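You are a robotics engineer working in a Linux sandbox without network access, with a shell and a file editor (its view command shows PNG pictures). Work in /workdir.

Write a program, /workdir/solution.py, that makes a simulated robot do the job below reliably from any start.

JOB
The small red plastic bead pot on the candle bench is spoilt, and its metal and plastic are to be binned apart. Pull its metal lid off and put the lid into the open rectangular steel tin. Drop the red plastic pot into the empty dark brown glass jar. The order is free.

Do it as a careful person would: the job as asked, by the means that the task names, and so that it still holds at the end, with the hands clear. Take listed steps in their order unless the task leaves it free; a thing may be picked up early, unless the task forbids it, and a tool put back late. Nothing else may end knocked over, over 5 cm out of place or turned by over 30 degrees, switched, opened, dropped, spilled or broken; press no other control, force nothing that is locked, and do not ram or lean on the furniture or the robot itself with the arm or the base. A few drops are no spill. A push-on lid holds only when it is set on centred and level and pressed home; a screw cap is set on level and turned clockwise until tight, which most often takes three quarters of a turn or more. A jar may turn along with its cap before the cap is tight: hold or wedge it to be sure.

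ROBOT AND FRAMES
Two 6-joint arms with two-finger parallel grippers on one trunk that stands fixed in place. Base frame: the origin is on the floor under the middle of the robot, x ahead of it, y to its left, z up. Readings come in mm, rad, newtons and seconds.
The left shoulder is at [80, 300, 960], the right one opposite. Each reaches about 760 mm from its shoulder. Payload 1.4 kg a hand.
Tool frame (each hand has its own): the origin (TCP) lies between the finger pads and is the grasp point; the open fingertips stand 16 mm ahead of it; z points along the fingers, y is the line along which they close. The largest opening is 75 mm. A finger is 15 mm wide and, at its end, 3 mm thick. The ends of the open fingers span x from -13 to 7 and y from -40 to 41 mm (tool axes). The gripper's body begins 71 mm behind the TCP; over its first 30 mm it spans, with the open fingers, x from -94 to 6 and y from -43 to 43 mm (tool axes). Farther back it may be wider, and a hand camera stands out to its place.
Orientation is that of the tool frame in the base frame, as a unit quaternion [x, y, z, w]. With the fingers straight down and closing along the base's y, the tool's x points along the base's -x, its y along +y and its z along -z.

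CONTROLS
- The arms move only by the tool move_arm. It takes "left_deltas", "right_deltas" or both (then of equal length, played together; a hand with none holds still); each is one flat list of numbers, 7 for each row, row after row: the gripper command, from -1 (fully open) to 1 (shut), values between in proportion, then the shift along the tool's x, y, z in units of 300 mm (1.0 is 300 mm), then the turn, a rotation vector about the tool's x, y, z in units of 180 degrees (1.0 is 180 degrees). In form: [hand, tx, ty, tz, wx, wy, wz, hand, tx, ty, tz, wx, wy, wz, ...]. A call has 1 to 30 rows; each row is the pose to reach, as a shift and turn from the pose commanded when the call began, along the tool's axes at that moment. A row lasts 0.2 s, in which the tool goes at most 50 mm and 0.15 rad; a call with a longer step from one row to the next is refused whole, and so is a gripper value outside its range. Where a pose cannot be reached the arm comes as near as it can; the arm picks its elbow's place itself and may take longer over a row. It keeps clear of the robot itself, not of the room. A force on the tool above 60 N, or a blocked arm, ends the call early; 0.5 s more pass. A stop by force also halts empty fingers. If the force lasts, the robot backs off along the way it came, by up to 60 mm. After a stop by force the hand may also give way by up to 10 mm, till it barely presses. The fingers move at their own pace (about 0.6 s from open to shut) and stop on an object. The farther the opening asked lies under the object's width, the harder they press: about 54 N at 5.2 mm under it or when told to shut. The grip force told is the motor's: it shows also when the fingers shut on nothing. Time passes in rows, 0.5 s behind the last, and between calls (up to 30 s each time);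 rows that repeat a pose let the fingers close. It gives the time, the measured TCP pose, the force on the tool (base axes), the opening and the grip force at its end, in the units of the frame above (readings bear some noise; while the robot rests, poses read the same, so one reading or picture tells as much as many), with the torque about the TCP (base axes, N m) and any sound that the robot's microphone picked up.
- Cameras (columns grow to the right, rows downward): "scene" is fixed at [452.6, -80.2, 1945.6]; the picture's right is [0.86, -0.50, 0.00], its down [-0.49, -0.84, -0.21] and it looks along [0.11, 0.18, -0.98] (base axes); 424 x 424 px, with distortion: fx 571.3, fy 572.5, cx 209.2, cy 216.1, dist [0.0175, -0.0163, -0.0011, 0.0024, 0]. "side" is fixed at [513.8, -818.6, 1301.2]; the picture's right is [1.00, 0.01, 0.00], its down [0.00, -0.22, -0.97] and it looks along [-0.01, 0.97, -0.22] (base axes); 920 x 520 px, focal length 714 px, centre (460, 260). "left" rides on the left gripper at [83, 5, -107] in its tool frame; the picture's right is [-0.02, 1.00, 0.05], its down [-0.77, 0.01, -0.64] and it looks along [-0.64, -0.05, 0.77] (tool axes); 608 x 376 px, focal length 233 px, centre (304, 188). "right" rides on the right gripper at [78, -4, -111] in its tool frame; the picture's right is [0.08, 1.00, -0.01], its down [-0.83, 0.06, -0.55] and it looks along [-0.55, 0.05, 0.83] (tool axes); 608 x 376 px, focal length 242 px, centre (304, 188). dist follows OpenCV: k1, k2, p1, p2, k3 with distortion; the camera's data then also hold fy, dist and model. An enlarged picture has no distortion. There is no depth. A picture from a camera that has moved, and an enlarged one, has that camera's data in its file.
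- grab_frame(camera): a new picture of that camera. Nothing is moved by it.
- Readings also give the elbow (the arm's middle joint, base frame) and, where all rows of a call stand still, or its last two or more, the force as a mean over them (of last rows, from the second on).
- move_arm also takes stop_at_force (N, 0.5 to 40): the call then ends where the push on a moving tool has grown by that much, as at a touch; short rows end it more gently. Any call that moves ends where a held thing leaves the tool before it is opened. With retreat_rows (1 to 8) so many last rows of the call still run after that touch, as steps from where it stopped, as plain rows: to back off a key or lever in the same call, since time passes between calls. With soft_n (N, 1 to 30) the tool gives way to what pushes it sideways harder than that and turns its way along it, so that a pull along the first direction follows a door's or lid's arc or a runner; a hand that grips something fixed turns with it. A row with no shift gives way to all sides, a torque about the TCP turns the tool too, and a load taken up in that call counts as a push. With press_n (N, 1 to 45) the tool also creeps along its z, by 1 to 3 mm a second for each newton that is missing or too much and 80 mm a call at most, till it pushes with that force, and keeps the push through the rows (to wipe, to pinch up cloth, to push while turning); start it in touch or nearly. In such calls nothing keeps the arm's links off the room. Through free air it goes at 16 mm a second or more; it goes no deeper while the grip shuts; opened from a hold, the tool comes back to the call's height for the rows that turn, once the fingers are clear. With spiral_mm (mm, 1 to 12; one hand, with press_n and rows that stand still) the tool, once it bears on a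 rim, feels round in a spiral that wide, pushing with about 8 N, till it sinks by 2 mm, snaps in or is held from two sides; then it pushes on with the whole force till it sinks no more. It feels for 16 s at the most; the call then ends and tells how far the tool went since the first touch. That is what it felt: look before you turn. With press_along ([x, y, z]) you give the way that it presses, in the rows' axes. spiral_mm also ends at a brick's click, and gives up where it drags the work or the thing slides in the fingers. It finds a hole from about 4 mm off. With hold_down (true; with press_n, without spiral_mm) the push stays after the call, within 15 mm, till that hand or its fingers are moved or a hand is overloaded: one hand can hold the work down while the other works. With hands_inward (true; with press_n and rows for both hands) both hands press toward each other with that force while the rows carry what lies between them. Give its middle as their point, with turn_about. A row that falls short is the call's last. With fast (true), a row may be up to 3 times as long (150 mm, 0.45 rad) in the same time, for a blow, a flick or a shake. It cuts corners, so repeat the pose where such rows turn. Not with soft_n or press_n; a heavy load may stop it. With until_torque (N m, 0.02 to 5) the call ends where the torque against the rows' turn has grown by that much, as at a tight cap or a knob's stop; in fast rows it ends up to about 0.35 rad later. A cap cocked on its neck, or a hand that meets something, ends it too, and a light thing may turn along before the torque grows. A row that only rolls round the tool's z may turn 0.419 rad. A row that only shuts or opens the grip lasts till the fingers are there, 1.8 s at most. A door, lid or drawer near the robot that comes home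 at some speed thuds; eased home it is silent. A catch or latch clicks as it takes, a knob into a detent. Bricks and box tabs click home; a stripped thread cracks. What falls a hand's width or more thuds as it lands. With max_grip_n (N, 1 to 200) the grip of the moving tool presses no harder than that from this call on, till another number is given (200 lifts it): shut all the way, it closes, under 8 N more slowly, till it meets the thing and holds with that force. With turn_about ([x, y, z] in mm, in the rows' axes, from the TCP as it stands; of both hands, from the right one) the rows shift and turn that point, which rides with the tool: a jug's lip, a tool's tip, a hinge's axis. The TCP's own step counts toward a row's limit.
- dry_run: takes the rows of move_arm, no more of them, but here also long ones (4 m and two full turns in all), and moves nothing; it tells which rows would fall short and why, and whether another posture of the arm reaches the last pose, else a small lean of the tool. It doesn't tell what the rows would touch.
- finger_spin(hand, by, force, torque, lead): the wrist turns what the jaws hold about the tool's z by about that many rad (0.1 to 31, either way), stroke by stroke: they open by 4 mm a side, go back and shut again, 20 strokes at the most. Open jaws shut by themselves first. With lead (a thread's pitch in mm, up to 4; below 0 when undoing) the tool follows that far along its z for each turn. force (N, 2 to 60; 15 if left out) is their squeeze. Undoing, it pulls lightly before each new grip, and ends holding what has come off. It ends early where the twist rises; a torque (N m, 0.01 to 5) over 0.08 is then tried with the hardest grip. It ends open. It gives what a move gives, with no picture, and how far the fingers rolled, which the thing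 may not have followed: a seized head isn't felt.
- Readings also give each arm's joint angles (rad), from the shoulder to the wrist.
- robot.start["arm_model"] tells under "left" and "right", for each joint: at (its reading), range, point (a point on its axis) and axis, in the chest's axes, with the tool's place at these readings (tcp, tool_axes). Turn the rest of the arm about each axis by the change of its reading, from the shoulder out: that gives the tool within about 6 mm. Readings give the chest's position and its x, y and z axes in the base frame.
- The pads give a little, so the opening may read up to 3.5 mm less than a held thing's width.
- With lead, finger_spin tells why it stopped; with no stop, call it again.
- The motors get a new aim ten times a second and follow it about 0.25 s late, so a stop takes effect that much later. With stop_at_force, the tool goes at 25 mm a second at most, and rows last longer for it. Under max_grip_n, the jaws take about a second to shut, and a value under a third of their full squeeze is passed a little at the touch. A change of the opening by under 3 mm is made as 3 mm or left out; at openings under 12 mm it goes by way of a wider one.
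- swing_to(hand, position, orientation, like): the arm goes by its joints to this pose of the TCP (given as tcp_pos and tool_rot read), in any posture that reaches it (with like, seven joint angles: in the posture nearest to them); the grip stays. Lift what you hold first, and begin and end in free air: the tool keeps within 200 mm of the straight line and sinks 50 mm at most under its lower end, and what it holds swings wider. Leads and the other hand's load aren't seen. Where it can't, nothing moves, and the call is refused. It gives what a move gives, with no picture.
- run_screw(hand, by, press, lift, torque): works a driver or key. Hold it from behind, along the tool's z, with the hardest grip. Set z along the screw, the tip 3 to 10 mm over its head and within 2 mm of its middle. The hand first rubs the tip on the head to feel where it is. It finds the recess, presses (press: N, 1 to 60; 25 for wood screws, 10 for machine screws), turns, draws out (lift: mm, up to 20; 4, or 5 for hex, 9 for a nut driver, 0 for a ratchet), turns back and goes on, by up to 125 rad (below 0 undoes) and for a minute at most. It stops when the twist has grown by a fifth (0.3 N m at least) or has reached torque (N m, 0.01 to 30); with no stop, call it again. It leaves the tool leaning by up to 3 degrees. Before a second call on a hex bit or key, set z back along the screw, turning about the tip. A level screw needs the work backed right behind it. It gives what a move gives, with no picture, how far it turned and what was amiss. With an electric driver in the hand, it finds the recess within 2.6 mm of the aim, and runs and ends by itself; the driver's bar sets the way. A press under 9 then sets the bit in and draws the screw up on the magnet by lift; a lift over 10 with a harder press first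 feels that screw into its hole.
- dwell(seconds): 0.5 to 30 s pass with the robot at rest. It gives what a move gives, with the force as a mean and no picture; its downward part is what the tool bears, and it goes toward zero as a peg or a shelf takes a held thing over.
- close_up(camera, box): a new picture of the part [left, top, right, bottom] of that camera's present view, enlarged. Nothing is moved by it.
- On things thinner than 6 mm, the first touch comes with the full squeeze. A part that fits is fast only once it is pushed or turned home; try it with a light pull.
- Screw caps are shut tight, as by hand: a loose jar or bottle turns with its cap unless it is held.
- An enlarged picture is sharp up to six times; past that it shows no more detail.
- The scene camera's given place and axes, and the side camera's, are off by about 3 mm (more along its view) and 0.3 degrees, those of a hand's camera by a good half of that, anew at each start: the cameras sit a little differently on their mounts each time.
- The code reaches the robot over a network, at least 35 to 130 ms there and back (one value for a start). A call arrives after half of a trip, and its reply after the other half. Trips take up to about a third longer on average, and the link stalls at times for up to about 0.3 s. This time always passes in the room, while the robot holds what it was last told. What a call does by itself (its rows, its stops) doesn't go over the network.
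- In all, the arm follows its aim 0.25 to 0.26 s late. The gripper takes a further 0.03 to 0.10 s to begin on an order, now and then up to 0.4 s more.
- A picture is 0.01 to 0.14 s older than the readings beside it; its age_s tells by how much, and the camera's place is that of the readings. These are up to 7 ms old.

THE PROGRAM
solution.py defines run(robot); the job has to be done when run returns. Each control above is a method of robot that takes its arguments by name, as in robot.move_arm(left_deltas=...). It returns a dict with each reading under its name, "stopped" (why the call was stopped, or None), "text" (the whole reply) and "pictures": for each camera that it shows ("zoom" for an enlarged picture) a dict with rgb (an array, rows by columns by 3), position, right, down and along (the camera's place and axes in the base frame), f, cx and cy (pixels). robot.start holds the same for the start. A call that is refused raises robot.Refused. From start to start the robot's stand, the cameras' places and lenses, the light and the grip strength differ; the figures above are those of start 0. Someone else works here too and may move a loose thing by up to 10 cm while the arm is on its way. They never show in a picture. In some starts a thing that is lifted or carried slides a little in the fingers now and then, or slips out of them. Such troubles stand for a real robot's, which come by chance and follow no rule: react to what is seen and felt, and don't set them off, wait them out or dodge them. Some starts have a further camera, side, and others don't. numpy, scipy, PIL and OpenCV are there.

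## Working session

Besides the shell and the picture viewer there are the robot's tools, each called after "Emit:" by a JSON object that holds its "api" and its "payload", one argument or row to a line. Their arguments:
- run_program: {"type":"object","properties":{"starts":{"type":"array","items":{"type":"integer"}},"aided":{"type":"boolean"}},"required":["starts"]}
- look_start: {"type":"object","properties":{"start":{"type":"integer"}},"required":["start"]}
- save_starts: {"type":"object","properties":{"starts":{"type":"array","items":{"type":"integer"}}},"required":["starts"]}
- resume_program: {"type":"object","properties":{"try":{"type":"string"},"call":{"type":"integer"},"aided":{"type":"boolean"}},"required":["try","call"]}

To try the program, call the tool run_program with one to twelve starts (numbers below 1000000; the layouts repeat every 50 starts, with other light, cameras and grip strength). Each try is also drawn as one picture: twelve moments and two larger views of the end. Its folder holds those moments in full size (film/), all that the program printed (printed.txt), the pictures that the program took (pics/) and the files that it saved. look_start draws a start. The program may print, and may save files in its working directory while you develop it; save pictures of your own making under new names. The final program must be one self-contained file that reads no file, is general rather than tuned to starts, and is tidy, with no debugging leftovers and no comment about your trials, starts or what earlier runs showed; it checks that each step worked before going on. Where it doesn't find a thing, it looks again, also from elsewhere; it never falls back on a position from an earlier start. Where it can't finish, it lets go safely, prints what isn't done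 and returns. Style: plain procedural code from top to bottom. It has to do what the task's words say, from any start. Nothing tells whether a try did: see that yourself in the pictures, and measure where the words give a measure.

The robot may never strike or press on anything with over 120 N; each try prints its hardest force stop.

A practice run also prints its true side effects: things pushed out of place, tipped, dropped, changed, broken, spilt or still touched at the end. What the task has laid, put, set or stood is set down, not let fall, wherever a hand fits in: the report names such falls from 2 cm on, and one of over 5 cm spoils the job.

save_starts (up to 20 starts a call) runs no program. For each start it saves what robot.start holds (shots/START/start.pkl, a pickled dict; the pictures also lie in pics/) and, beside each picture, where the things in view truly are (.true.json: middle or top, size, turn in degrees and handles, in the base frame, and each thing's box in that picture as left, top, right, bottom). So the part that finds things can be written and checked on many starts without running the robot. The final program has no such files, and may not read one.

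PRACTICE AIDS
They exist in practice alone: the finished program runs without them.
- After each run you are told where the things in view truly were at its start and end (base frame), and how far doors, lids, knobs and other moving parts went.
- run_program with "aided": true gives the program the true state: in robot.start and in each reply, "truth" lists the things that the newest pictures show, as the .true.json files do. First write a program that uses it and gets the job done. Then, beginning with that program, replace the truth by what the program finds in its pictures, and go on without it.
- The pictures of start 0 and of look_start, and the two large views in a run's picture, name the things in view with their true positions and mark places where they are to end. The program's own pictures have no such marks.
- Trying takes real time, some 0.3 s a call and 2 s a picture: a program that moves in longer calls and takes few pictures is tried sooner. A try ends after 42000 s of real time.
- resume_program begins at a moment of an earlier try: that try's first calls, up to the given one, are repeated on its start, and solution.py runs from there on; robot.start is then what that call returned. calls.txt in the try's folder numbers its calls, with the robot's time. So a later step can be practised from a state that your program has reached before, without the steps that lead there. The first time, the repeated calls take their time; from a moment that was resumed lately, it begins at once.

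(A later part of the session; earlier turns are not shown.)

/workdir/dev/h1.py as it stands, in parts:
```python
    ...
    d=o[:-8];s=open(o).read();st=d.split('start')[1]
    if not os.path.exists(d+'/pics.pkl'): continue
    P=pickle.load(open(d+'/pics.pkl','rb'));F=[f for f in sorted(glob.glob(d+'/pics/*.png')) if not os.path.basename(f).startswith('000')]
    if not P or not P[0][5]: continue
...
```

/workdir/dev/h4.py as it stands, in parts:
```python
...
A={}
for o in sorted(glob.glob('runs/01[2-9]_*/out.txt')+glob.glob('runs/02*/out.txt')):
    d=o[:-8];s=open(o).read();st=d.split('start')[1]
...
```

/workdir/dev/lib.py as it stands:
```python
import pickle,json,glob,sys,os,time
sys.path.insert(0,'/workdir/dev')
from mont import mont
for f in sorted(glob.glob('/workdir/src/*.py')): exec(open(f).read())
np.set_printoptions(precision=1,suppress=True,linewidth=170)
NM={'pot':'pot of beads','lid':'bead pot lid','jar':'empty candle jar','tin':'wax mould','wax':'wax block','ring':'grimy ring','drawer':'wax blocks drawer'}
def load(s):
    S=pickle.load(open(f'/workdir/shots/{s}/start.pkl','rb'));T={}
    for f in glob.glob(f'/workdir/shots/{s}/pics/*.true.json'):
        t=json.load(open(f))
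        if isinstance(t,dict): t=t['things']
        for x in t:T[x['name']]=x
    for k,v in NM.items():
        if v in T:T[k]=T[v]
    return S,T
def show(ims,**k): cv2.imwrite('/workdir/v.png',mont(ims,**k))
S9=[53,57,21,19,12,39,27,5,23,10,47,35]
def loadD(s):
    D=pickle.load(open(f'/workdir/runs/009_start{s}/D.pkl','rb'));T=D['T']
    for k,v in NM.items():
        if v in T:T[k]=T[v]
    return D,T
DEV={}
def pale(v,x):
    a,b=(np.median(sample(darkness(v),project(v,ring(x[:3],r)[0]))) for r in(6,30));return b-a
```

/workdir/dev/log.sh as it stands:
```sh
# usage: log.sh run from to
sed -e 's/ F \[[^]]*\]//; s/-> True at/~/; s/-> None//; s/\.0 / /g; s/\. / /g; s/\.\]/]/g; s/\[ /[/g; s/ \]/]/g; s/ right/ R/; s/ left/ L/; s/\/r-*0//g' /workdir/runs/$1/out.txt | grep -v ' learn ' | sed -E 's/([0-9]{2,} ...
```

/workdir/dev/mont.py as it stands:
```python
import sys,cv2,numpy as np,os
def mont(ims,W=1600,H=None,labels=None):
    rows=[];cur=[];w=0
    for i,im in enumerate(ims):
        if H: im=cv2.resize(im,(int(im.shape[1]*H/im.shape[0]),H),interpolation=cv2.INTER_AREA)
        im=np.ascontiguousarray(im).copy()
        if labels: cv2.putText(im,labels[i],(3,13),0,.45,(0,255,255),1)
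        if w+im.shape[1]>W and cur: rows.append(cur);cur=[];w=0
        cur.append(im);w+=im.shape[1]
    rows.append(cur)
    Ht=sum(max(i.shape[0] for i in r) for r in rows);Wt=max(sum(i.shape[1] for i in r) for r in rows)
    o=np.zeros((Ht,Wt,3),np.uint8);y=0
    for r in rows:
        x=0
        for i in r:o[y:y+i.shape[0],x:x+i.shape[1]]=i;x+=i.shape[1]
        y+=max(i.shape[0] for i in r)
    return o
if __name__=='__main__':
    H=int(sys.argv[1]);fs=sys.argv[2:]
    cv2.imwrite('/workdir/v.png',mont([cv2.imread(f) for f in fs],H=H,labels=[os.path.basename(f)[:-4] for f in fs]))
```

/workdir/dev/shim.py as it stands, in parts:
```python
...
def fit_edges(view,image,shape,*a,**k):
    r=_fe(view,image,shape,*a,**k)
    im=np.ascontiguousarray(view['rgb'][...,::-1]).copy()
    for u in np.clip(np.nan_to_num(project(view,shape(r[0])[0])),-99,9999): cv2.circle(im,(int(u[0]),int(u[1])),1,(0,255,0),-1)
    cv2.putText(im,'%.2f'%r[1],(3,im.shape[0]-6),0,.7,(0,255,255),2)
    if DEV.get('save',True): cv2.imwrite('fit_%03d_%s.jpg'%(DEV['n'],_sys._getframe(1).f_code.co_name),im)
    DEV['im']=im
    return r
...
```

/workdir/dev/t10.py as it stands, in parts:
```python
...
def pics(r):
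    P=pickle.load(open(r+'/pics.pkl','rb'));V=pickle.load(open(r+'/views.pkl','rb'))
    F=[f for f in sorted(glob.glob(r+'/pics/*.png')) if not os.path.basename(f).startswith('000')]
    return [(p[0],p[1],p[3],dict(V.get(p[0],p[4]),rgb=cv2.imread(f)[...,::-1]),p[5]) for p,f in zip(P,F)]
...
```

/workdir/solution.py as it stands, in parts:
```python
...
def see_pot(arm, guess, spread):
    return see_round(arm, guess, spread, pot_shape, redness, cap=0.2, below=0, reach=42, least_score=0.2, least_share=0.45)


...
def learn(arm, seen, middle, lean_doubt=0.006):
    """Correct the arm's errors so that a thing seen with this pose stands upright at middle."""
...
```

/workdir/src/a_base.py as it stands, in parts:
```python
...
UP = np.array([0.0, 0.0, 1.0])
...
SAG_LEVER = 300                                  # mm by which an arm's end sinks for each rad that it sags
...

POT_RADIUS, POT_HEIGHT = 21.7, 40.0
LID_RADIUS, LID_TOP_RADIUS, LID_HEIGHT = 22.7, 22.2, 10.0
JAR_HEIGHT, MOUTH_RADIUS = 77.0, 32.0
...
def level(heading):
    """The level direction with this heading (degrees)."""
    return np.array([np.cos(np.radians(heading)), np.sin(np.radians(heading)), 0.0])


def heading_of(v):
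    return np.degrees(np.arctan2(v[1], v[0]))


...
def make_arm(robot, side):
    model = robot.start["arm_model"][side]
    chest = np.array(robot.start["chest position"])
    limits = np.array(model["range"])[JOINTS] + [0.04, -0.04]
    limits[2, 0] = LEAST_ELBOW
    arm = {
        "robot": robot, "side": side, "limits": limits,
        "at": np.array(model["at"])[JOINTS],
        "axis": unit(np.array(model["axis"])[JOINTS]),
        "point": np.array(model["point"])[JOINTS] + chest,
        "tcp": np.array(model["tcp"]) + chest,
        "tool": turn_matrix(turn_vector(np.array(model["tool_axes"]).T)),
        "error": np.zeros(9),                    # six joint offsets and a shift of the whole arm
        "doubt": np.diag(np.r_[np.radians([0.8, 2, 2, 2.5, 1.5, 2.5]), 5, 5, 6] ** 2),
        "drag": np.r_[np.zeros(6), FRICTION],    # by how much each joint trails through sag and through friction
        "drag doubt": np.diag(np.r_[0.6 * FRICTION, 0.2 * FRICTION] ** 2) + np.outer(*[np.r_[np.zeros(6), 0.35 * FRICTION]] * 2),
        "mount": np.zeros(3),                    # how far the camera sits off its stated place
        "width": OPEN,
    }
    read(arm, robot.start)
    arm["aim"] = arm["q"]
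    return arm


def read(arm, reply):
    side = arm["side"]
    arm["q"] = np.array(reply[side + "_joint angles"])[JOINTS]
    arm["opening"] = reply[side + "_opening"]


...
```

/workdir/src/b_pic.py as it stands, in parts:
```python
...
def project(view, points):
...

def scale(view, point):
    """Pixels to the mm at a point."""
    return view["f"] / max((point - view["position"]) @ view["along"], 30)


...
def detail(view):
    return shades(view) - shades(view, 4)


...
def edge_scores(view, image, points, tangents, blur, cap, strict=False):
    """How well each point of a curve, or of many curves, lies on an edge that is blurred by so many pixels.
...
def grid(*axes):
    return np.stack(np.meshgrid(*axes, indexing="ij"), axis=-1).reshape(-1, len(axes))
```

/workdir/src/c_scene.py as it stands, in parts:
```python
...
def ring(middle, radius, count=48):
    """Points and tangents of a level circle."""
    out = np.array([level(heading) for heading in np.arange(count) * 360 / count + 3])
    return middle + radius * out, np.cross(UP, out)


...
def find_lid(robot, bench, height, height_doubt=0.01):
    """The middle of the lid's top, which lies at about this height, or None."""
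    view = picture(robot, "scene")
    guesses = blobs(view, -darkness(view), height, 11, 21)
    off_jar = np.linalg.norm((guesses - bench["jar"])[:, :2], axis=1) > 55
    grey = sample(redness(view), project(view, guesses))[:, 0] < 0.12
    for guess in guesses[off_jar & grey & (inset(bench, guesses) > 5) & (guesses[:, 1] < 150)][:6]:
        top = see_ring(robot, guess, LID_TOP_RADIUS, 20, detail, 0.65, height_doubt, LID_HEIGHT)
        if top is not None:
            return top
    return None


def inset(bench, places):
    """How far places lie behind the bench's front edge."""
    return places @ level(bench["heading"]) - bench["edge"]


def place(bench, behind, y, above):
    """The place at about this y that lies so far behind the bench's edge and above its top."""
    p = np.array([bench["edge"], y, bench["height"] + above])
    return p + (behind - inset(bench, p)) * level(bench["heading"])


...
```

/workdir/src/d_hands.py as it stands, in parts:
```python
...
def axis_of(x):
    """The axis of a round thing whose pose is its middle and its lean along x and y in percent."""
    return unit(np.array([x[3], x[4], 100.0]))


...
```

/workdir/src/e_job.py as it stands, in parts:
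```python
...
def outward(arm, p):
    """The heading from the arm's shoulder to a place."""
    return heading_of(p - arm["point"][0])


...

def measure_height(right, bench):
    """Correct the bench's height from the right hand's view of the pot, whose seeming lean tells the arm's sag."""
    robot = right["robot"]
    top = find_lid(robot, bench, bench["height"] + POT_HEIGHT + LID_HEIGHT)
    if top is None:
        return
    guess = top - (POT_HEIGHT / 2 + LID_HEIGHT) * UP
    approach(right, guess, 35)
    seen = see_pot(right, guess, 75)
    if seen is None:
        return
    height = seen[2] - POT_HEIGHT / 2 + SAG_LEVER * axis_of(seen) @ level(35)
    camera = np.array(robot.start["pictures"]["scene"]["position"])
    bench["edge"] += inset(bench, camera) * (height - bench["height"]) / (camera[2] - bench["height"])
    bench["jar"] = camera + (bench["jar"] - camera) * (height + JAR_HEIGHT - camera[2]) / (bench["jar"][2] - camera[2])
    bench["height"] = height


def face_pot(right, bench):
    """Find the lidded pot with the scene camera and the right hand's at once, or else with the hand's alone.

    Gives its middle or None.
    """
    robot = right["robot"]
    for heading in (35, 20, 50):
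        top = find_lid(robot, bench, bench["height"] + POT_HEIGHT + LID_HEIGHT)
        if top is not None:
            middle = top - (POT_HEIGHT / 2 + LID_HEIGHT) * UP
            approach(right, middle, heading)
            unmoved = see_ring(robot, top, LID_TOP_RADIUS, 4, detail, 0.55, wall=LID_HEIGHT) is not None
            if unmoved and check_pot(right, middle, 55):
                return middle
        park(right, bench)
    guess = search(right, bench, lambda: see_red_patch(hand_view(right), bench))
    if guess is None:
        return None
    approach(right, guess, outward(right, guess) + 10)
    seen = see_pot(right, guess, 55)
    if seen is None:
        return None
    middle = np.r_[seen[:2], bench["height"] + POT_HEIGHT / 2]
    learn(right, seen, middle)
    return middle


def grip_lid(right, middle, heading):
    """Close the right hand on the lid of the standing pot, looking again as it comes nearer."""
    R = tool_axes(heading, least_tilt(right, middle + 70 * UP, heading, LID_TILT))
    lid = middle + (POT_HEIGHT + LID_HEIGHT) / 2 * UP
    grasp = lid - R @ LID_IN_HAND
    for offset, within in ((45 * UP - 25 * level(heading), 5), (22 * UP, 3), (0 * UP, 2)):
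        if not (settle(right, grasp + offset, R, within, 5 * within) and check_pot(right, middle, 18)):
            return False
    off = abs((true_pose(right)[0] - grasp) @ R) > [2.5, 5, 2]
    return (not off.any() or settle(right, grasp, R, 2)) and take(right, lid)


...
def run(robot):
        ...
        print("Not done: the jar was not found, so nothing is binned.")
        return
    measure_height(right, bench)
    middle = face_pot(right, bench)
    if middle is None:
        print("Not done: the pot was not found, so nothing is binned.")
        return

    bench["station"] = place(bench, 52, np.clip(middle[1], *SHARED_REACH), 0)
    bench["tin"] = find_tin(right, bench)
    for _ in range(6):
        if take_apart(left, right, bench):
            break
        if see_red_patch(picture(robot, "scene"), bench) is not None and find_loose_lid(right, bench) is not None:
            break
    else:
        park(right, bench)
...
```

Emit:
{"api": "run_program", "payload": {
  "starts": [20732,8,41,12,7],
  "aided": true
}}

```text
start 20732: the program ran to its end; ended at 106 s after 117 calls; force stops 0; side effects: none; picture: runs/027_start20732/film.png
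truly, at the start (base frame, mm): pot of beads middle [543.0, -79.0, 928.0], turned -1.0 degrees; empty candle jar middle [714.0, 89.0, 947.0], turned -18.0 degrees; wax block middle [546.0, 220.0, 930.0], turned -64.0 degrees; grimy ring middle [591.0, -381.0, 911.0], turned 3.0 degrees; bead pot lid middle [543.0, -79.0, 954.0], turned -1.0 degrees; wax mould middle [698.0, -204.0, 933.0], turned 9.0 degrees; wicks drawer middle [656.0, 482.0, 693.0], slid to 0.0 (shut 0.0, open 400.0); wax blocks drawer middle [662.0, -54.0, 693.0], slid to 0.0 (shut 0.0, open 400.0); wax melter temperature dial middle [781.0, 419.0, 998.0], turned to 0.0 degrees (shut 0.0, open 180.0); wax melter tap middle [730.0, 450.0, 1092.0], turned to 0.0 degrees (shut 0.0, open 90.0); ultrasonic cleaner start key middle [796.0, -461.0, 940.0], slid to -0.0 (shut 0.0, open 2.0); scent oils drawer middle [667.0, -591.0, 693.0], slid to 0.0 (shut 0.0, open 400.0)
truly, at the end (base frame, mm): pot of beads middle [712.0, 104.0, 934.0], turned -132.0 degrees; empty candle jar middle [706.0, 91.0, 947.0], turned -18.0 degrees; wax block middle [546.0, 220.0, 930.0], turned -64.0 degrees; grimy ring middle [591.0, -381.0, 911.0], turned 3.0 degrees; bead pot lid middle [691.0, -206.0, 917.0], turned -52.0 degrees; wax mould middle [699.0, -205.0, 933.0], turned 9.0 degrees; wax melter tap middle [730.0, 450.0, 1092.0], turned to 0.0 degrees (shut 0.0, open 90.0); wax melter temperature dial middle [781.0, 419.0, 998.0], turned to 0.0 degrees (shut 0.0, open 180.0); ultrasonic cleaner start key middle [796.0, -461.0, 940.0], slid to -0.0 (shut 0.0, open 2.0); wicks drawer middle [656.0, 482.0, 693.0], slid to 0.0 (shut 0.0, open 400.0)
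truly, parts that move: wicks drawer slides from 0 (shut) to 400 (open) mm: 0 at the start, 0 to 0 on the way, 0 at the end; wax blocks drawer slides from 0 (shut) to 400 (open) mm: 0 at the start, 0 to 0 on the way, 0 at the end; wax melter temperature dial turns from 0 (shut) to 180 (open) degrees: 0 at the start, 0 to 0 on the way, 0 at the end; wax melter tap turns from 0 (shut) to 90 (open) degrees: 0 at the start, 0 to 0 on the way, 0 at the end; ultrasonic cleaner start key slides from 0 (shut) to 2 (open) mm: -0 at the start, -0 to -0 on the way, -0 at the end; scent oils drawer slides from 0 (shut) to 400 (open) mm: 0 at the start, 0 to 0 on the way, 0 at the end; wax melter lid turns from 0 (shut) to 100 (open) degrees: -0 at the start, -0 to -0 on the way, -0 at the end
Done: the lid is in the tin and the pot is in the jar.

start 8: the program ran to its end; ended at 129 s after 128 calls; force stops 0; side effects: none; picture: runs/027_start8/film.png
truly, at the start (base frame, mm): pot of beads middle [485.0, -85.0, 927.0], turned 12.0 degrees; empty candle jar middle [687.0, 89.0, 945.0], turned 13.0 degrees; wax block middle [508.0, 239.0, 930.0], turned -95.0 degrees; grimy ring middle [577.0, -328.0, 910.0], turned 55.0 degrees; bead pot lid middle [485.0, -85.0, 952.0], turned 12.0 degrees; wax mould middle [626.0, -217.0, 932.0], turned 3.0 degrees; wicks drawer middle [611.0, 489.0, 691.0], slid to 0.0 (shut 0.0, open 400.0); wax blocks drawer middle [616.0, -48.0, 691.0], slid to 0.0 (shut 0.0, open 400.0)
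truly, at the end (base frame, mm): pot of beads middle [680.0, 75.0, 933.0], turned -162.0 degrees; empty candle jar middle [683.0, 89.0, 945.0], turned 13.0 degrees; wax block middle [508.0, 239.0, 930.0], turned -95.0 degrees; grimy ring middle [577.0, -328.0, 910.0], turned 55.0 degrees; wax mould middle [626.0, -221.0, 932.0], turned 5.0 degrees; bead pot lid middle [628.0, -220.0, 916.0], turned -50.0 degrees; wax melter tap middle [685.0, 456.0, 1090.0], turned to 0.0 degrees (shut 0.0, open 90.0); wax melter temperature dial middle [736.0, 425.0, 997.0], turned to 0.0 degrees (shut 0.0, open 180.0); ultrasonic cleaner start key middle [751.0, -455.0, 939.0], slid to -0.0 (shut 0.0, open 2.0); wicks drawer middle [611.0, 489.0, 691.0], slid to 0.0 (shut 0.0, open 400.0)
truly, parts that move: wicks drawer slides from 0 (shut) to 400 (open) mm: 0 at the start, 0 to 0 on the way, 0 at the end; wax blocks drawer slides from 0 (shut) to 400 (open) mm: 0 at the start, 0 to 0 on the way, 0 at the end; wax melter tap turns from 0 (shut) to 90 (open) degrees: 0 at the start, 0 to 0 on the way, 0 at the end; ultrasonic cleaner start key slides from 0 (shut) to 2 (open) mm: -0 at the start, -0 to -0 on the way, -0 at the end; wax melter temperature dial turns from 0 (shut) to 180 (open) degrees: 0 at the start, 0 to 0 on the way, 0 at the end; wax melter lid turns from 0 (shut) to 100 (open) degrees: -0 at the start, -0 to -0 on the way, -0 at the end; scent oils drawer slides from 0 (shut) to 400 (open) mm: 0 at the start, 0 to 0 on the way, 0 at the end
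put_lid! pick_up Done: the lid is in the tin and the pot is in the jar.

start 41: the program ran to its end; ended at 125 s after 126 calls; force stops 0; side effects: none; picture: runs/027_start41/film.png
truly, at the start (base frame, mm): pot of beads middle [544.0, -108.0, 916.0], turned 24.0 degrees; empty candle jar middle [708.0, 75.0, 935.0], turned -1.0 degrees; wax block middle [567.0, 168.0, 920.0], turned -116.0 degrees; bead pot lid middle [544.0, -108.0, 941.0], turned 24.0 degrees; grimy ring middle [644.0, -414.0, 899.0], turned 10.0 degrees; wax mould middle [712.0, -194.0, 921.0], turned 12.0 degrees; wicks drawer middle [617.0, 486.0, 680.0], slid to 0.0 (shut 0.0, open 400.0); wax melter temperature dial middle [745.0, 430.0, 986.0], turned to 0.0 degrees (shut 0.0, open 180.0); wax melter tap middle [693.0, 458.0, 1080.0], turned to 0.0 degrees (shut 0.0, open 90.0); wax blocks drawer middle [655.0, -49.0, 680.0], slid to 0.0 (shut 0.0, open 400.0)
truly, at the end (base frame, mm): pot of beads middle [708.0, 76.0, 924.0], turned 78.0 degrees; empty candle jar middle [698.0, 78.0, 935.0], turned -1.0 degrees; grimy ring middle [644.0, -414.0, 899.0], turned 10.0 degrees; wax block middle [567.0, 168.0, 920.0], turned -116.0 degrees; bead pot lid middle [694.0, -200.0, 905.0], turned -4.0 degrees; wax mould middle [713.0, -196.0, 921.0], turned 12.0 degrees; wax melter tap middle [693.0, 458.0, 1080.0], turned to 0.0 degrees (shut 0.0, open 90.0); wax melter temperature dial middle [745.0, 430.0, 986.0], turned to 0.0 degrees (shut 0.0, open 180.0); ultrasonic cleaner start key middle [813.0, -447.0, 928.0], slid to -0.0 (shut 0.0, open 2.0)
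truly, parts that move: wicks drawer slides from 0 (shut) to 400 (open) mm: 0 at the start, 0 to 0 on the way, 0 at the end; wax melter temperature dial turns from 0 (shut) to 180 (open) degrees: 0 at the start, 0 to 0 on the way, 0 at the end; wax melter tap turns from 0 (shut) to 90 (open) degrees: 0 at the start, 0 to 0 on the way, 0 at the end; wax blocks drawer slides from 0 (shut) to 400 (open) mm: 0 at the start, 0 to 0 on the way, 0 at the end; ultrasonic cleaner start key slides from 0 (shut) to 2 (open) mm: -0 at the start, -0 to -0 on the way, -0 at the end
pick_up Done: the lid is in the tin and the pot is in the jar.

start 12: the program ran to its end; ended at 122 s after 130 calls; force stops 0; side effects: none; picture: runs/027_start12/film.png
truly, at the start (base frame, mm): pot of beads middle [503.0, -225.0, 910.0], turned -8.0 degrees; empty candle jar middle [703.0, -53.0, 929.0], turned -19.0 degrees; bead pot lid middle [503.0, -225.0, 936.0], turned -8.0 degrees; wax block middle [545.0, 47.0, 912.0], turned -56.0 degrees; wax mould middle [640.0, -328.0, 915.0], turned -23.0 degrees; grimy ring middle [611.0, -478.0, 893.0], turned -8.0 degrees; wicks drawer middle [677.0, 348.0, 675.0], slid to 0.0 (shut 0.0, open 400.0); wax melter tap middle [747.0, 309.0, 1074.0], turned to 0.0 degrees (shut 0.0, open 90.0); wax blocks drawer middle [628.0, -186.0, 675.0], slid to 0.0 (shut 0.0, open 400.0); wax melter temperature dial middle [794.0, 273.0, 980.0], turned to 0.0 degrees (shut 0.0, open 180.0)
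truly, at the end (base frame, mm): pot of beads middle [711.0, -59.0, 916.0], turned 8.0 degrees; empty candle jar middle [701.0, -52.0, 929.0], turned -19.0 degrees; wax mould middle [639.0, -330.0, 915.0], turned -22.0 degrees; bead pot lid middle [641.0, -330.0, 899.0], turned -85.0 degrees; wax melter tap middle [747.0, 309.0, 1074.0], turned to 0.0 degrees (shut 0.0, open 90.0); grimy ring middle [611.0, -478.0, 893.0], turned -8.0 degrees; wax block middle [545.0, 47.0, 912.0], turned -56.0 degrees; wax melter temperature dial middle [794.0, 273.0, 980.0], turned to 0.0 degrees (shut 0.0, open 180.0); wax blocks drawer middle [628.0, -186.0, 675.0], slid to 0.0 (shut 0.0, open 400.0); wax melter middle [839.0, 329.0, 1025.0], turned -95.0 degrees
truly, parts that move: wicks drawer slides from 0 (shut) to 400 (open) mm: 0 at the start, 0 to 0 on the way, 0 at the end; wax melter tap turns from 0 (shut) to 90 (open) degrees: 0 at the start, 0 to 0 on the way, 0 at the end; wax blocks drawer slides from 0 (shut) to 400 (open) mm: 0 at the start, 0 to 0 on the way, 0 at the end; wax melter temperature dial turns from 0 (shut) to 180 (open) degrees: 0 at the start, 0 to 0 on the way, 0 at the end; ultrasonic cleaner start key slides from 0 (shut) to 2 (open) mm: -0 at the start, -0 to -0 on the way, -0 at the end; wax melter lid turns from 0 (shut) to 100 (open) degrees: -0 at the start, -0 to -0 on the way, -0 at the end
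find_bench! find_bench! find_bench! Done: the lid is in the tin and the pot is in the jar.

start 7: the program ran to its end; ended at 92 s after 101 calls; force stops 0; side effects: none; picture: runs/027_start7/film.png
truly, at the start (base frame, mm): pot of beads middle [511.0, -96.0, 912.0], turned 4.0 degrees; empty candle jar middle [670.0, 76.0, 930.0], turned 6.0 degrees; wax block middle [612.0, 222.0, 913.0], turned -81.0 degrees; bead pot lid middle [511.0, -96.0, 937.0], turned 4.0 degrees; grimy ring middle [641.0, -353.0, 894.0], turned -30.0 degrees; wax mould middle [675.0, -224.0, 917.0], turned 21.0 degrees; wicks drawer middle [609.0, 475.0, 676.0], slid to 0.0 (shut 0.0, open 400.0); wax melter temperature dial middle [736.0, 415.0, 982.0], turned to 0.0 degrees (shut 0.0, open 180.0); wax melter tap middle [685.0, 445.0, 1075.0], turned to 0.0 degrees (shut 0.0, open 90.0); wax blocks drawer middle [630.0, -61.0, 676.0], slid to 0.0 (shut 0.0, open 400.0); ultrasonic cleaner start key middle [777.0, -464.0, 924.0], slid to -0.0 (shut 0.0, open 2.0); scent oils drawer middle [651.0, -598.0, 676.0], slid to 0.0 (shut 0.0, open 400.0)
truly, at the end (base frame, mm): pot of beads middle [670.0, 89.0, 920.0], turned 24.0 degrees; empty candle jar middle [666.0, 80.0, 930.0], turned 5.0 degrees; grimy ring middle [641.0, -353.0, 894.0], turned -30.0 degrees; wax block middle [612.0, 222.0, 913.0], turned -81.0 degrees; bead pot lid middle [655.0, -227.0, 901.0], turned -34.0 degrees; wax mould middle [674.0, -222.0, 917.0], turned 19.0 degrees; wax melter tap middle [685.0, 445.0, 1075.0], turned to 0.0 degrees (shut 0.0, open 90.0); wax melter temperature dial middle [736.0, 415.0, 982.0], turned to 0.0 degrees (shut 0.0, open 180.0); ultrasonic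 cleaner start key middle [777.0, -464.0, 924.0], slid to -0.0 (shut 0.0, open 2.0); wicks drawer middle [609.0, 475.0, 676.0], slid to 0.0 (shut 0.0, open 400.0)
truly, parts that move: wicks drawer slides from 0 (shut) to 400 (open) mm: 0 at the start, 0 to 0 on the way, 0 at the end; wax melter temperature dial turns from 0 (shut) to 180 (open) degrees: 0 at the start, 0 to 0 on the way, 0 at the end; wax melter tap turns from 0 (shut) to 90 (open) degrees: 0 at the start, 0 to 0 on the way, 0 at the end; wax blocks drawer slides from 0 (shut) to 400 (open) mm: 0 at the start, 0 to 0 on the way, 0 at the end; ultrasonic cleaner start key slides from 0 (shut) to 2 (open) mm: -0 at the start, -0 to -0 on the way, -0 at the end; scent oils drawer slides from 0 (shut) to 400 (open) mm: 0 at the start, 0 to 0 on the way, 0 at the end
Done: the lid is in the tin and the pot is in the jar.
```

```bash
cd /workdir && for s in 20732 8 41 12 7; do f=runs/027_start$s/out.txt; echo "$s $(grep -o 'face_pot.*off.*' $f | head -1| grep -o 'off.*') | $(grep 'grip right 0' $f | head -1 | grep -o 'lid .*') | $(grep 'grip left 0' $f | head -1 | grep -o 'pot [^l]*') | $(grep -B1 'heard: thud' $f | grep pot-jar | head -1 | cut -c1-28)"; done; rm -rf dev/src_v5; cp -r src dev/src_v5; cat src/*.py > solution.py; python -c "import solution"
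```

```text
20732 off [-8.5 -0.9 20.7] | lid [-1.9 -0. 9.4] | pot [-12.6 -0.9 15.4]  | 
8 off [ 1.1 -1.8 6.9] | lid [ 1.7 0.5 10.5] | pot [-7.1 -1.3 6.9]  |    pot-jar [-1. -2. 91.] lid
41 off [-2. -4.1 6.3] | lid [-0.5 1.1 11.6] | pot [-9.8 -1.2 6.3]  |    pot-jar [-2.  0. 90.] lid
12 off [-0.5 3.5 -5.5] | lid [3.1 0.4 9.4] | pot [-9.7 2.2 6.3]  |    pot-jar [  0.  -1. 120.] 
7 off [-9.4 5.3 7.4] | lid [-2. -0.1 8.5] | pot [-7.7 -0.1 7.9]  |    pot-jar [ 6.  3. 86.] lid
```

```bash
cd /workdir && sh dev/log.sh 027_start20732 0 24 | grep -v "anchor\|mount" | cut -c1-120;  sh dev/log.sh 027_start20732 25 100 | grep "see_pot\|grip\|see_load\|see_jar\|pot-jar\|!!\|21.00" | cut -c1-120
```

```text
SCEN 
2 t0 see_ring  [729 93 960] 32.00 20  0.55 100 -> [728 95 957] None
5 t0 see_ring  [558 -78 930] 22.20 20  0.65 100 10.00 -> [549 -79 944] None
6 t0 find_bench  True -> {} heading 1.00 edge 492.50 jar [728 95 957] height 887.31
7 t3 move L [388 299 990] ~ [-0.4 -0.6 -1.3] h-1/t0 open 74.9
9 t6 move R [386 -303 988] ~ [-1.3 -1.6 -0.6] h-0/t-0 open 74.9
12 t7 see_ring  [558 -78 937] 22.20 20  0.65 0.01 10.00  None
13 t7 see_ring  [648 -189 937] 22.20 20  0.65 0.01 10.00  None
14 t7 see_ring  [654 -240 937] 22.20 20  0.65 0.01 10.00  None
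15 t7 see_ring  [735 -210 937] 22.20 20  0.65 0.01 10.00  None
16 t7 see_ring  [591 -339 937] 22.20 20  0.65 0.01 10.00  None
17 t7 see_ring  [528 -279 937] 22.20 20  0.65 0.01 10.00  None
17 t7 measure_height R {}  
19 t7 see_ring  [558 -78 937] 22.20 20  0.65 0.01 10.00 -> [551 -78 937] None
20 t12 move R [436 -158 992] h35/t40 25 ~ [-0.4 0.4 -0] h35/t40 open 74.9
21 t12 see_ring  [551 -78 937] 22.20 4  0.55 -> [551 -79 937] None
23 t12 see_pot R [551 -78 907] 55 -> [543 -79 933 -3.1 -3.1] None
23 t12 face_pot R {} -> [551 -78 907]  off [-8.5 -0.9 20]
24 t14 move R [446 -156 997] h35/t37 12 ~ [1.5 -1.2 -0.4] h35/t38 open 74.9
41 t27 see_pot R [551 -78 907] 55 -> [552 -77 907 1.7 1.8] None
44 t31 see_pot R [551 -78 907] 18 -> [550 -78 902 2 0.8] None
49 t34 see_pot R [551 -78 907] 18 -> [548 -76 908 0.1 -0.9] None
52 t36 see_pot R [551 -78 907] 18 -> [551 -76 907 -0.1 -0.8] None
54 t38 grip R 0  at [548 -84 940] h59/t35 open 44 pot [13 0.7 30] lid [-1.9 -0 9.4]
54 t38 grip_lid R [551 -78 907] 59.00 -> True 
57 t44 see_pot L [551 -78 907] 75 -> [540 -87 948 -4.7 1.1] None
60 t46 see_pot L [551 -78 907] 18 -> [550 -74 906 0.1 0.3] None
66 t54 grip L 0  at [543 -73 896] h-26/t86 open 42 pot [-12 -0.9 15] lid [-37 -1.2 12]
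66 t54 grip_pot L [551 -78 907] -26.00 -> True 
   !! 67 heard: pop
80 t68 see_jar L [725 93 964] 40 -> [726 93 959 0.1 0.2] None
82 t68 see_jar R [725 93 964] 54 0.30 -> [742 93 945 -0.8 2.5] None
84 t68 see_load L -> True [-9.4 0 8.8]
87 t73 see_load L -> True [-9.4 0 8.8]
88 t73 see_ring  [732 92 1032] 21.00 14  0.40  None
   pot-jar [1  0 90] lid-tin [-134  -37   70]
92 t74 grip L 62  at [714 96 1007] h-18/t68/r-1 open 61 pot [85 10 38] lid [37 -363 -17]
```

```bash
cd /workdir && cat > dev/h5.py <<'E'
exec(open('/workdir/dev/lib.py').read())
D=pickle.load(open('dev/h.pkl','rb'))
for k in(0,10,None):
    e=[d['R'][2]-d['T']['pot of beads']['centre'][2]+300*axis_of(d['R'])@level(35 if k is None else k+heading_of(d['R'][:3]-[80,-300,0])) for d in D.values()];print(k,np.mean(e).round(1),np.std(e).round(1))
ims=[cv2.imread(f'runs/027_start20732/fit_{n:03d}_see_ring.jpg')[130:424,60:354] for n in(5,12,19)]
ims=[cv2.imread(f'runs/027_start20732/fit_{n:03d}_see_ring.jpg')[130:424,0:294] for n in(5,12,19)]
cv2.imwrite('v.png',np.hstack(ims))
E
python dev/h5.py
```

```text
0 -7.1 2.9
10 -7.8 2.1
None -8.2 2.3
```

View /workdir/v.png

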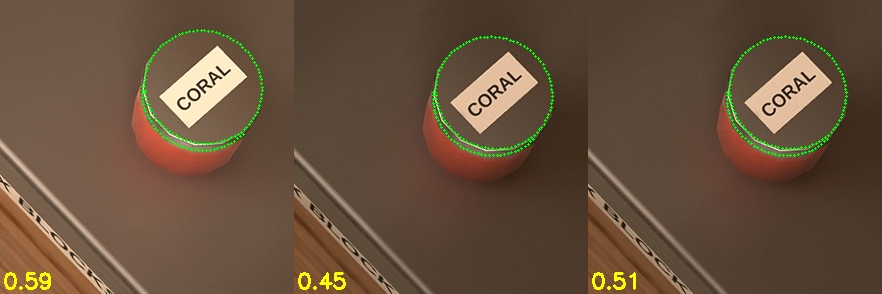

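```bash
cd /workdir && cat > dev/h6.py <<'E'
exec(open('/workdir/dev/lib.py').read())
import re,types
from multiprocessing import Pool
def vec(s): return np.array([float(v) for v in s.split()])
def one(o):
    d=o[:-8];s=open(o).read();out=[]
    P=pickle.load(open(d+'/pics.pkl','rb'));F=[f for f in sorted(glob.glob(d+'/pics/*.png')) if not os.path.basename(f).startswith('000')]
    M={p[0]:(p,f) for p,f in zip(P,F)}
    for m in re.finditer(r'(\d+) t\d+ see_ring . \[(.*)\] 22.20 20 . 0.\d+ (\S+)',s):
        p,f=M[int(m[1])]
        if 'bead pot lid' not in p[5] or p[2]!='zoom': continue
        view=dict(p[4],rgb=cv2.imread(f)[...,::-1].copy());guess=vec(m[2]);image=detail(view);r=[]
        steps=np.arange(-20,20.1,.8);places=guess+grid(steps,steps,[0])
        for wall in(0,10):
            points,tangents=ring(0,22.2,96);foot=(points@level(heading_of(view['position']-guess))>.3*22.2)&(wall>0)
            points,tangents=np.vstack([points,points[foot]-wall*UP]),np.vstack([tangents,tangents[foot]])
            score=edge_scores(view,image,points[::2]+places[:,None],tangents[::2],.6,.1).mean(1)
            x,share=fit_edges(view,image,lambda x:(x+points,tangents),places[score.argmax()],[50,50,float(m[3])],[1.5,1,.8,.6])
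            r+=[score.max(),share]
        top=np.array(p[5]['bead pot lid']['centre'])+5*UP
        out.append([np.linalg.norm(project(view,top)-project(view,x))/scale(view,x)<16,*r])
    return out
A=np.array(sum(Pool(6).map(one,sorted(glob.glob('runs/01[6-9]_*/out.txt')+glob.glob('runs/02*/out.txt'))),[]))
np.set_printoptions(precision=2);t=A[:,0]>0;print(t.sum(),(~t).sum())
for n,v in(('old',(A[:,1]+A[:,2])/2),('new',(A[:,3]+A[:,4])/2),('score',A[:,3]),('share',A[:,4])): print(n,np.sort(v[t])[:8],np.sort(v[~t])[::-1][:8])
E
python dev/h6.py
```

```text
197 102
old [0.53 0.62 0.62 0.62 0.64 0.64 0.64 0.64] [0.98 0.97 0.97 0.97 0.97 0.96 0.78 0.72]
new [0.51 0.57 0.62 0.63 0.63 0.64 0.65 0.65] [0.93 0.9  0.86 0.84 0.74 0.71 0.7  0.7 ]
score [0.36 0.7  0.7  0.71 0.72 0.73 0.73 0.73] [0.98 0.96 0.95 0.95 0.95 0.95 0.86 0.86]
share [0.44 0.44 0.47 0.48 0.51 0.51 0.52 0.53] [0.9  0.82 0.77 0.73 0.71 0.66 0.66 0.66]
```

```bash
cd /workdir && sed -i 's/<16,\*r\])/<16,*r,int(d[5:8]),int(d.split("start")[1]),int(m[1])])/' dev/h6.py && cat >> dev/h6.py <<'E'
v=(A[:,3]+A[:,4])/2;ims=[];lab=[];seen=set()
for i in np.argsort(-v*~t):
    if (A[i,6],round(v[i],1)) in seen: continue
    seen.add((A[i,6],round(v[i],1)));ims.append(cv2.imread('runs/%03d_start%d/fit_%03d_see_ring.jpg'%tuple(A[i,5:])));lab.append('%.2f'%v[i])
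    if len(ims)==8: break
show(ims,H=140,labels=lab)
E
python dev/h6.py | head -1
```

```text
197 102
```

View /workdir/v.png

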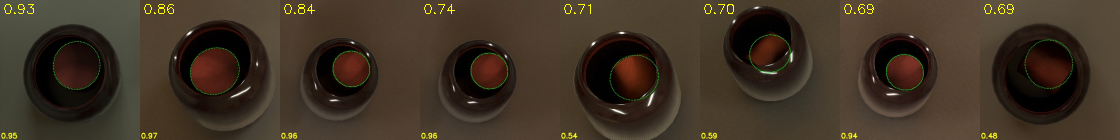

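```bash
cd /workdir && sed -i "s/^        steps=np.arange(-20,20.1/        if 'empty candle jar' in p[5] and np.linalg.norm((guess-p[5]['empty candle jar']['centre'])[:2])<55: continue\n&/" dev/h6.py && python dev/h6.py
```

```text
197 80
old [0.53 0.62 0.62 0.62 0.64 0.64 0.64 0.64] [0.61 0.59 0.58 0.58 0.57 0.56 0.55 0.55]
new [0.51 0.57 0.62 0.63 0.63 0.64 0.65 0.65] [0.57 0.57 0.55 0.55 0.55 0.55 0.54 0.53]
score [0.36 0.7  0.7  0.71 0.72 0.73 0.73 0.73] [0.65 0.64 0.64 0.62 0.62 0.59 0.59 0.59]
share [0.44 0.44 0.47 0.48 0.51 0.51 0.52 0.53] [0.71 0.66 0.66 0.66 0.65 0.64 0.64 0.64]
```

```bash
cd /workdir && python - <<'E'
import re
def sub(f,a,b):
    s=open(f).read();assert s.count(a)==1,(f,a,s.count(a));open(f,'w').write(s.replace(a,b))
sub('src/c_scene.py','detail, 0.65, height_doubt, LID_HEIGHT)','detail, 0.6, height_doubt, LID_HEIGHT)')
e='src/e_job.py';s=open(e).read()
i,j=s.index('def measure_height'),s.index('def face_pot');s=s[:i]+s[j:]
s=s.replace('def grip_lid(','''def measure_height(right, bench, middle):
    """Correct the bench's height from the right hand's view of the pot, whose seeming lean tells the arm's sag."""
    unlearned = {"error": np.zeros(9), "doubt": ARM_DOUBT}
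    seen = see_pot({**right, **unlearned}, middle, 75)
    if seen is None:
        return
    height = seen[2] - POT_HEIGHT / 2 + SAG_LEVER * axis_of(seen) @ level(outward(right, middle) + 10)
    scene = right["robot"].start["pictures"]["scene"]
    bench["edge"] += inset(bench, in_line(scene, place(bench, 0, 0, 0), height))
    bench["jar"], bench["height"] = in_line(scene, bench["jar"], height + JAR_HEIGHT), height
    right.update(unlearned)
    learn(right, seen, in_line(scene, middle, height + POT_HEIGHT / 2))


def grip_lid(''')
open(e,'w').write(s)
sub(e,'''    measure_height(right, bench)
''','')
sub(e,'''    bench["station"] = place(bench, 52''','''    measure_height(right, bench, middle)
    bench["station"] = place(bench, 52''')
sub('src/b_pic.py','def scale(view, point):','''def in_line(view, point, height):
    """The place at this height that a camera sees in line with a point."""
    return point + (view["position"] - point) * (height - point[2]) / (view["position"][2] - point[2])


def scale(view, point):''')
sub('src/a_base.py','''"doubt": np.diag(np.r_[np.radians([0.8, 2, 2, 2.5, 1.5, 2.5]), 5, 5, 6] ** 2),''','"doubt": ARM_DOUBT,')
sub('src/a_base.py','''
POT_RADIUS, POT_HEIGHT''','''ARM_DOUBT = np.diag(np.r_[np.radians([0.8, 2, 2, 2.5, 1.5, 2.5]), 5, 5, 6] ** 2)  # of an arm's errors, before any look

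POT_RADIUS, POT_HEIGHT''')
E
python dev/mki.py 12:N 33:D; sed -n 10,21p solution.py
```

```text
UP = np.array([0.0, 0.0, 1.0])
OPEN = 75.0
JOINTS = [0, 1, 3, 4, 5, 6]                      # the readings that belong to real joints
FRICTION = np.array([3, 11, 7, 4, 3, 3]) * 1e-3  # rad by which a moving joint is expected to trail its aim
STIFFNESS = np.array([80, 80, 80, 40, 10, 10])   # N m to the rad
SAG_LEVER = 300                                  # mm by which an arm's end sinks for each rad that it sags
LEAST_ELBOW = 0.55                               # rad, a little short of the stretched arm
ARM_DOUBT = np.diag(np.r_[np.radians([0.8, 2, 2, 2.5, 1.5, 2.5]), 5, 5, 6] ** 2)  # of an arm's errors, before any look

POT_RADIUS, POT_HEIGHT = 21.7, 40.0
LID_RADIUS, LID_TOP_RADIUS, LID_HEIGHT = 22.7, 22.2, 10.0
```

Emit:
{"api": "run_program", "payload": {
  "starts": [20732,12,33],
  "aided": true
}}

```text
start 20732: the program ran to its end; ended at 100 s after 103 calls; force stops 0; side effects: none; picture: runs/028_start20732/film.png
truly, at the start (base frame, mm): pot of beads middle [543.0, -79.0, 928.0], turned -1.0 degrees; empty candle jar middle [714.0, 89.0, 947.0], turned -18.0 degrees; wax block middle [546.0, 220.0, 930.0], turned -64.0 degrees; grimy ring middle [591.0, -381.0, 911.0], turned 3.0 degrees; bead pot lid middle [543.0, -79.0, 954.0], turned -1.0 degrees; wax mould middle [698.0, -204.0, 933.0], turned 9.0 degrees; wicks drawer middle [656.0, 482.0, 693.0], slid to 0.0 (shut 0.0, open 400.0); wax blocks drawer middle [662.0, -54.0, 693.0], slid to 0.0 (shut 0.0, open 400.0); wax melter temperature dial middle [781.0, 419.0, 998.0], turned to 0.0 degrees (shut 0.0, open 180.0); wax melter tap middle [730.0, 450.0, 1092.0], turned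 to 0.0 degrees (shut 0.0, open 90.0); ultrasonic cleaner start key middle [796.0, -461.0, 940.0], slid to -0.0 (shut 0.0, open 2.0); scent oils drawer middle [667.0, -591.0, 693.0], slid to 0.0 (shut 0.0, open 400.0)
truly, at the end (base frame, mm): pot of beads middle [708.0, 80.0, 936.0], turned 69.0 degrees; empty candle jar middle [708.0, 90.0, 947.0], turned -18.0 degrees; wax block middle [546.0, 220.0, 930.0], turned -64.0 degrees; grimy ring middle [591.0, -381.0, 911.0], turned 3.0 degrees; bead pot lid middle [685.0, -208.0, 917.0], turned -51.0 degrees; wax mould middle [698.0, -206.0, 933.0], turned 10.0 degrees; wax melter tap middle [730.0, 450.0, 1092.0], turned to 0.0 degrees (shut 0.0, open 90.0); wax melter temperature dial middle [781.0, 419.0, 998.0], turned to 0.0 degrees (shut 0.0, open 180.0); ultrasonic cleaner start key middle [796.0, -461.0, 940.0], slid to -0.0 (shut 0.0, open 2.0); wicks drawer middle [656.0, 482.0, 693.0], slid to 0.0 (shut 0.0, open 400.0)
truly, parts that move: wicks drawer slides from 0 (shut) to 400 (open) mm: 0 at the start, 0 to 0 on the way, 0 at the end; wax blocks drawer slides from 0 (shut) to 400 (open) mm: 0 at the start, 0 to 0 on the way, 0 at the end; wax melter temperature dial turns from 0 (shut) to 180 (open) degrees: 0 at the start, 0 to 0 on the way, 0 at the end; wax melter tap turns from 0 (shut) to 90 (open) degrees: 0 at the start, 0 to 0 on the way, 0 at the end; ultrasonic cleaner start key slides from 0 (shut) to 2 (open) mm: -0 at the start, -0 to -0 on the way, -0 at the end; scent oils drawer slides from 0 (shut) to 400 (open) mm: 0 at the start, 0 to 0 on the way, 0 at the end; wax melter lid turns from 0 (shut) to 100 (open) degrees: -0 at the start, -0 to -0 on the way, -0 at the end
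Done: the lid is in the tin and the pot is in the jar.

start 12: the program ran to its end; ended at 129 s after 136 calls; force stops 0; side effects: none; picture: runs/028_start12/film.png
truly, at the start (base frame, mm): pot of beads middle [503.0, -225.0, 910.0], turned -8.0 degrees; empty candle jar middle [703.0, -53.0, 929.0], turned -19.0 degrees; bead pot lid middle [503.0, -225.0, 936.0], turned -8.0 degrees; wax block middle [545.0, 47.0, 912.0], turned -56.0 degrees; wax mould middle [640.0, -328.0, 915.0], turned -23.0 degrees; grimy ring middle [611.0, -478.0, 893.0], turned -8.0 degrees; wicks drawer middle [677.0, 348.0, 675.0], slid to 0.0 (shut 0.0, open 400.0); wax melter tap middle [747.0, 309.0, 1074.0], turned to 0.0 degrees (shut 0.0, open 90.0); wax blocks drawer middle [628.0, -186.0, 675.0], slid to 0.0 (shut 0.0, open 400.0); wax melter temperature dial middle [794.0, 273.0, 980.0], turned to 0.0 degrees (shut 0.0, open 180.0)
truly, at the end (base frame, mm): pot of beads middle [704.0, -46.0, 916.0], turned 11.0 degrees; empty candle jar middle [701.0, -53.0, 929.0], turned -19.0 degrees; wax mould middle [637.0, -331.0, 915.0], turned -22.0 degrees; bead pot lid middle [644.0, -339.0, 899.0], turned -84.0 degrees; grimy ring middle [611.0, -478.0, 893.0], turned -8.0 degrees; wax melter tap middle [747.0, 309.0, 1074.0], turned to 0.0 degrees (shut 0.0, open 90.0); wax block middle [545.0, 47.0, 912.0], turned -56.0 degrees; wax melter temperature dial middle [794.0, 273.0, 980.0], turned to 0.0 degrees (shut 0.0, open 180.0); wicks drawer middle [677.0, 348.0, 675.0], slid to 0.0 (shut 0.0, open 400.0); wax blocks drawer middle [628.0, -186.0, 675.0], slid to 0.0 (shut 0.0, open 400.0); wax melter middle [839.0, 329.0, 1025.0],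 turned -95.0 degrees
truly, parts that move: wicks drawer slides from 0 (shut) to 400 (open) mm: 0 at the start, 0 to 0 on the way, 0 at the end; wax melter tap turns from 0 (shut) to 90 (open) degrees: 0 at the start, 0 to 0 on the way, 0 at the end; wax blocks drawer slides from 0 (shut) to 400 (open) mm: 0 at the start, 0 to 0 on the way, 0 at the end; wax melter temperature dial turns from 0 (shut) to 180 (open) degrees: 0 at the start, 0 to 0 on the way, 0 at the end; ultrasonic cleaner start key slides from 0 (shut) to 2 (open) mm: -0 at the start, -0 to -0 on the way, -0 at the end; wax melter lid turns from 0 (shut) to 100 (open) degrees: -0 at the start, -0 to -0 on the way, -0 at the end
find_bench! find_bench! find_bench! Done: the lid is in the tin and the pot is in the jar.

start 33: the program ran to its end; ended at 143 s after 157 calls; force stops 0; side effects: none; picture: runs/028_start33/film.png
truly, at the start (base frame, mm): pot of beads middle [525.0, -167.0, 914.0], turned -24.0 degrees; empty candle jar middle [720.0, -34.0, 933.0], turned -7.0 degrees; bead pot lid middle [525.0, -167.0, 939.0], turned -24.0 degrees; grimy ring middle [607.0, -423.0, 897.0], turned -9.0 degrees; wax mould middle [646.0, -315.0, 919.0], turned -14.0 degrees; wax block middle [654.0, 125.0, 916.0], turned -31.0 degrees; wax blocks drawer middle [654.0, -149.0, 679.0], slid to 0.0 (shut 0.0, open 400.0); wicks drawer middle [700.0, 386.0, 679.0], slid to 0.0 (shut 0.0, open 400.0); wax melter tap middle [771.0, 347.0, 1078.0], turned to 0.0 degrees (shut 0.0, open 90.0); wax melter temperature dial middle [818.0, 311.0, 984.0], turned to 0.0 degrees (shut 0.0, open 180.0); ultrasonic cleaner start key middle [748.0, -567.0, 926.0], slid to -0.0 (shut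 0.0, open 2.0)
truly, at the end (base frame, mm): pot of beads middle [721.0, -45.0, 922.0], turned 58.0 degrees; empty candle jar middle [719.0, -34.0, 933.0], turned -6.0 degrees; grimy ring middle [607.0, -423.0, 897.0], turned -9.0 degrees; wax mould middle [644.0, -317.0, 919.0], turned -13.0 degrees; bead pot lid middle [644.0, -319.0, 903.0], turned -113.0 degrees; wax block middle [654.0, 125.0, 916.0], turned -31.0 degrees; wax melter tap middle [771.0, 347.0, 1078.0], turned to 0.0 degrees (shut 0.0, open 90.0); wax melter temperature dial middle [818.0, 311.0, 984.0], turned to 0.0 degrees (shut 0.0, open 180.0); wicks drawer middle [700.0, 386.0, 679.0], slid to 0.0 (shut 0.0, open 400.0); ultrasonic cleaner start key middle [748.0, -567.0, 926.0], slid to -0.0 (shut 0.0, open 2.0); wax melter middle [863.0, 367.0, 1029.0], turned -95.0 degrees; wax blocks drawer middle [654.0, -149.0, 679.0], slid to 0.0 (shut 0.0, open 400.0)
truly, parts that move: wax blocks drawer slides from 0 (shut) to 400 (open) mm: 0 at the start, 0 to 0 on the way, 0 at the end; wicks drawer slides from 0 (shut) to 400 (open) mm: 0 at the start, 0 to 0 on the way, 0 at the end; wax melter tap turns from 0 (shut) to 90 (open) degrees: 0 at the start, 0 to 0 on the way, 0 at the end; wax melter temperature dial turns from 0 (shut) to 180 (open) degrees: 0 at the start, 0 to 0 on the way, 0 at the end; ultrasonic cleaner start key slides from 0 (shut) to 2 (open) mm: -0 at the start, -0 to -0 on the way, -0 at the end; scent oils drawer slides from 0 (shut) to 400 (open) mm: 0 at the start, 0 to 0 on the way, 0 at the end
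stopped in row 6 (right hand): the held ! Done: the lid is in the tin and the pot is in the jar.
```

```bash
cd /workdir && for s in 20732 12 33; do f=runs/028_start$s/out.txt; echo "$s $(grep -o 'face_pot.*off.*' $f | tail -1| grep -o 'off.*') | $(grep 'grip right 0' $f | head -1 | grep -o 'lid .*') | $(grep 'grip left 0' $f | head -1 | grep -o 'pot [^l]*')"; done; sh dev/log.sh 028_start33 | grep -B3 -A3 "stopped in row" | cut -c1-110; rm -rf dev/src_v5; cp -r src dev/src_v5; cat src/*.py > solution.py; python -c "import solution"
```

```text
20732 off [-8.5 -0.8 20.7] | lid [ 5.9 -1.8 24.1] | pot [ 1.2 2.1 16.7] 
12 off [-0.7 4.7 -5.1] | lid [-11.3 2.5 1.1] | pot [-21.9 8.1 4.8] 
33 off [ 2.4 -4.4 -2. ] | lid [-1.6 2.4 5.3] | pot [-14.7 0.5 5.6] 
65 t54 grip R 0  at [618 -173 951] h22/t37 open 44 pot [18 1.7 31] lid [2.2 1.7 10]
65 t54 grip_lid R [622 -173 911] 22.71 -> True 
66 t55 move R [618 -173 1006] h22/t39 12 ~ [-1.5 1.7 -6.8] h23/t38 open 44.3
   !! 67 stopped in row 6 (right hand): the held thing L the tool; the commanded pose is now the measured one
68 t58 anchor R  
68 t58 move R [522 -167 999] h16/t37 20 -> False at [-1.3 -1.7 -1.6] h16/t37 open 10.5
69 t59 move R [522 -167 959] h16/t37 10 ~ [-1.9 -1.4 0.5] h16/t37 open 0.0
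```

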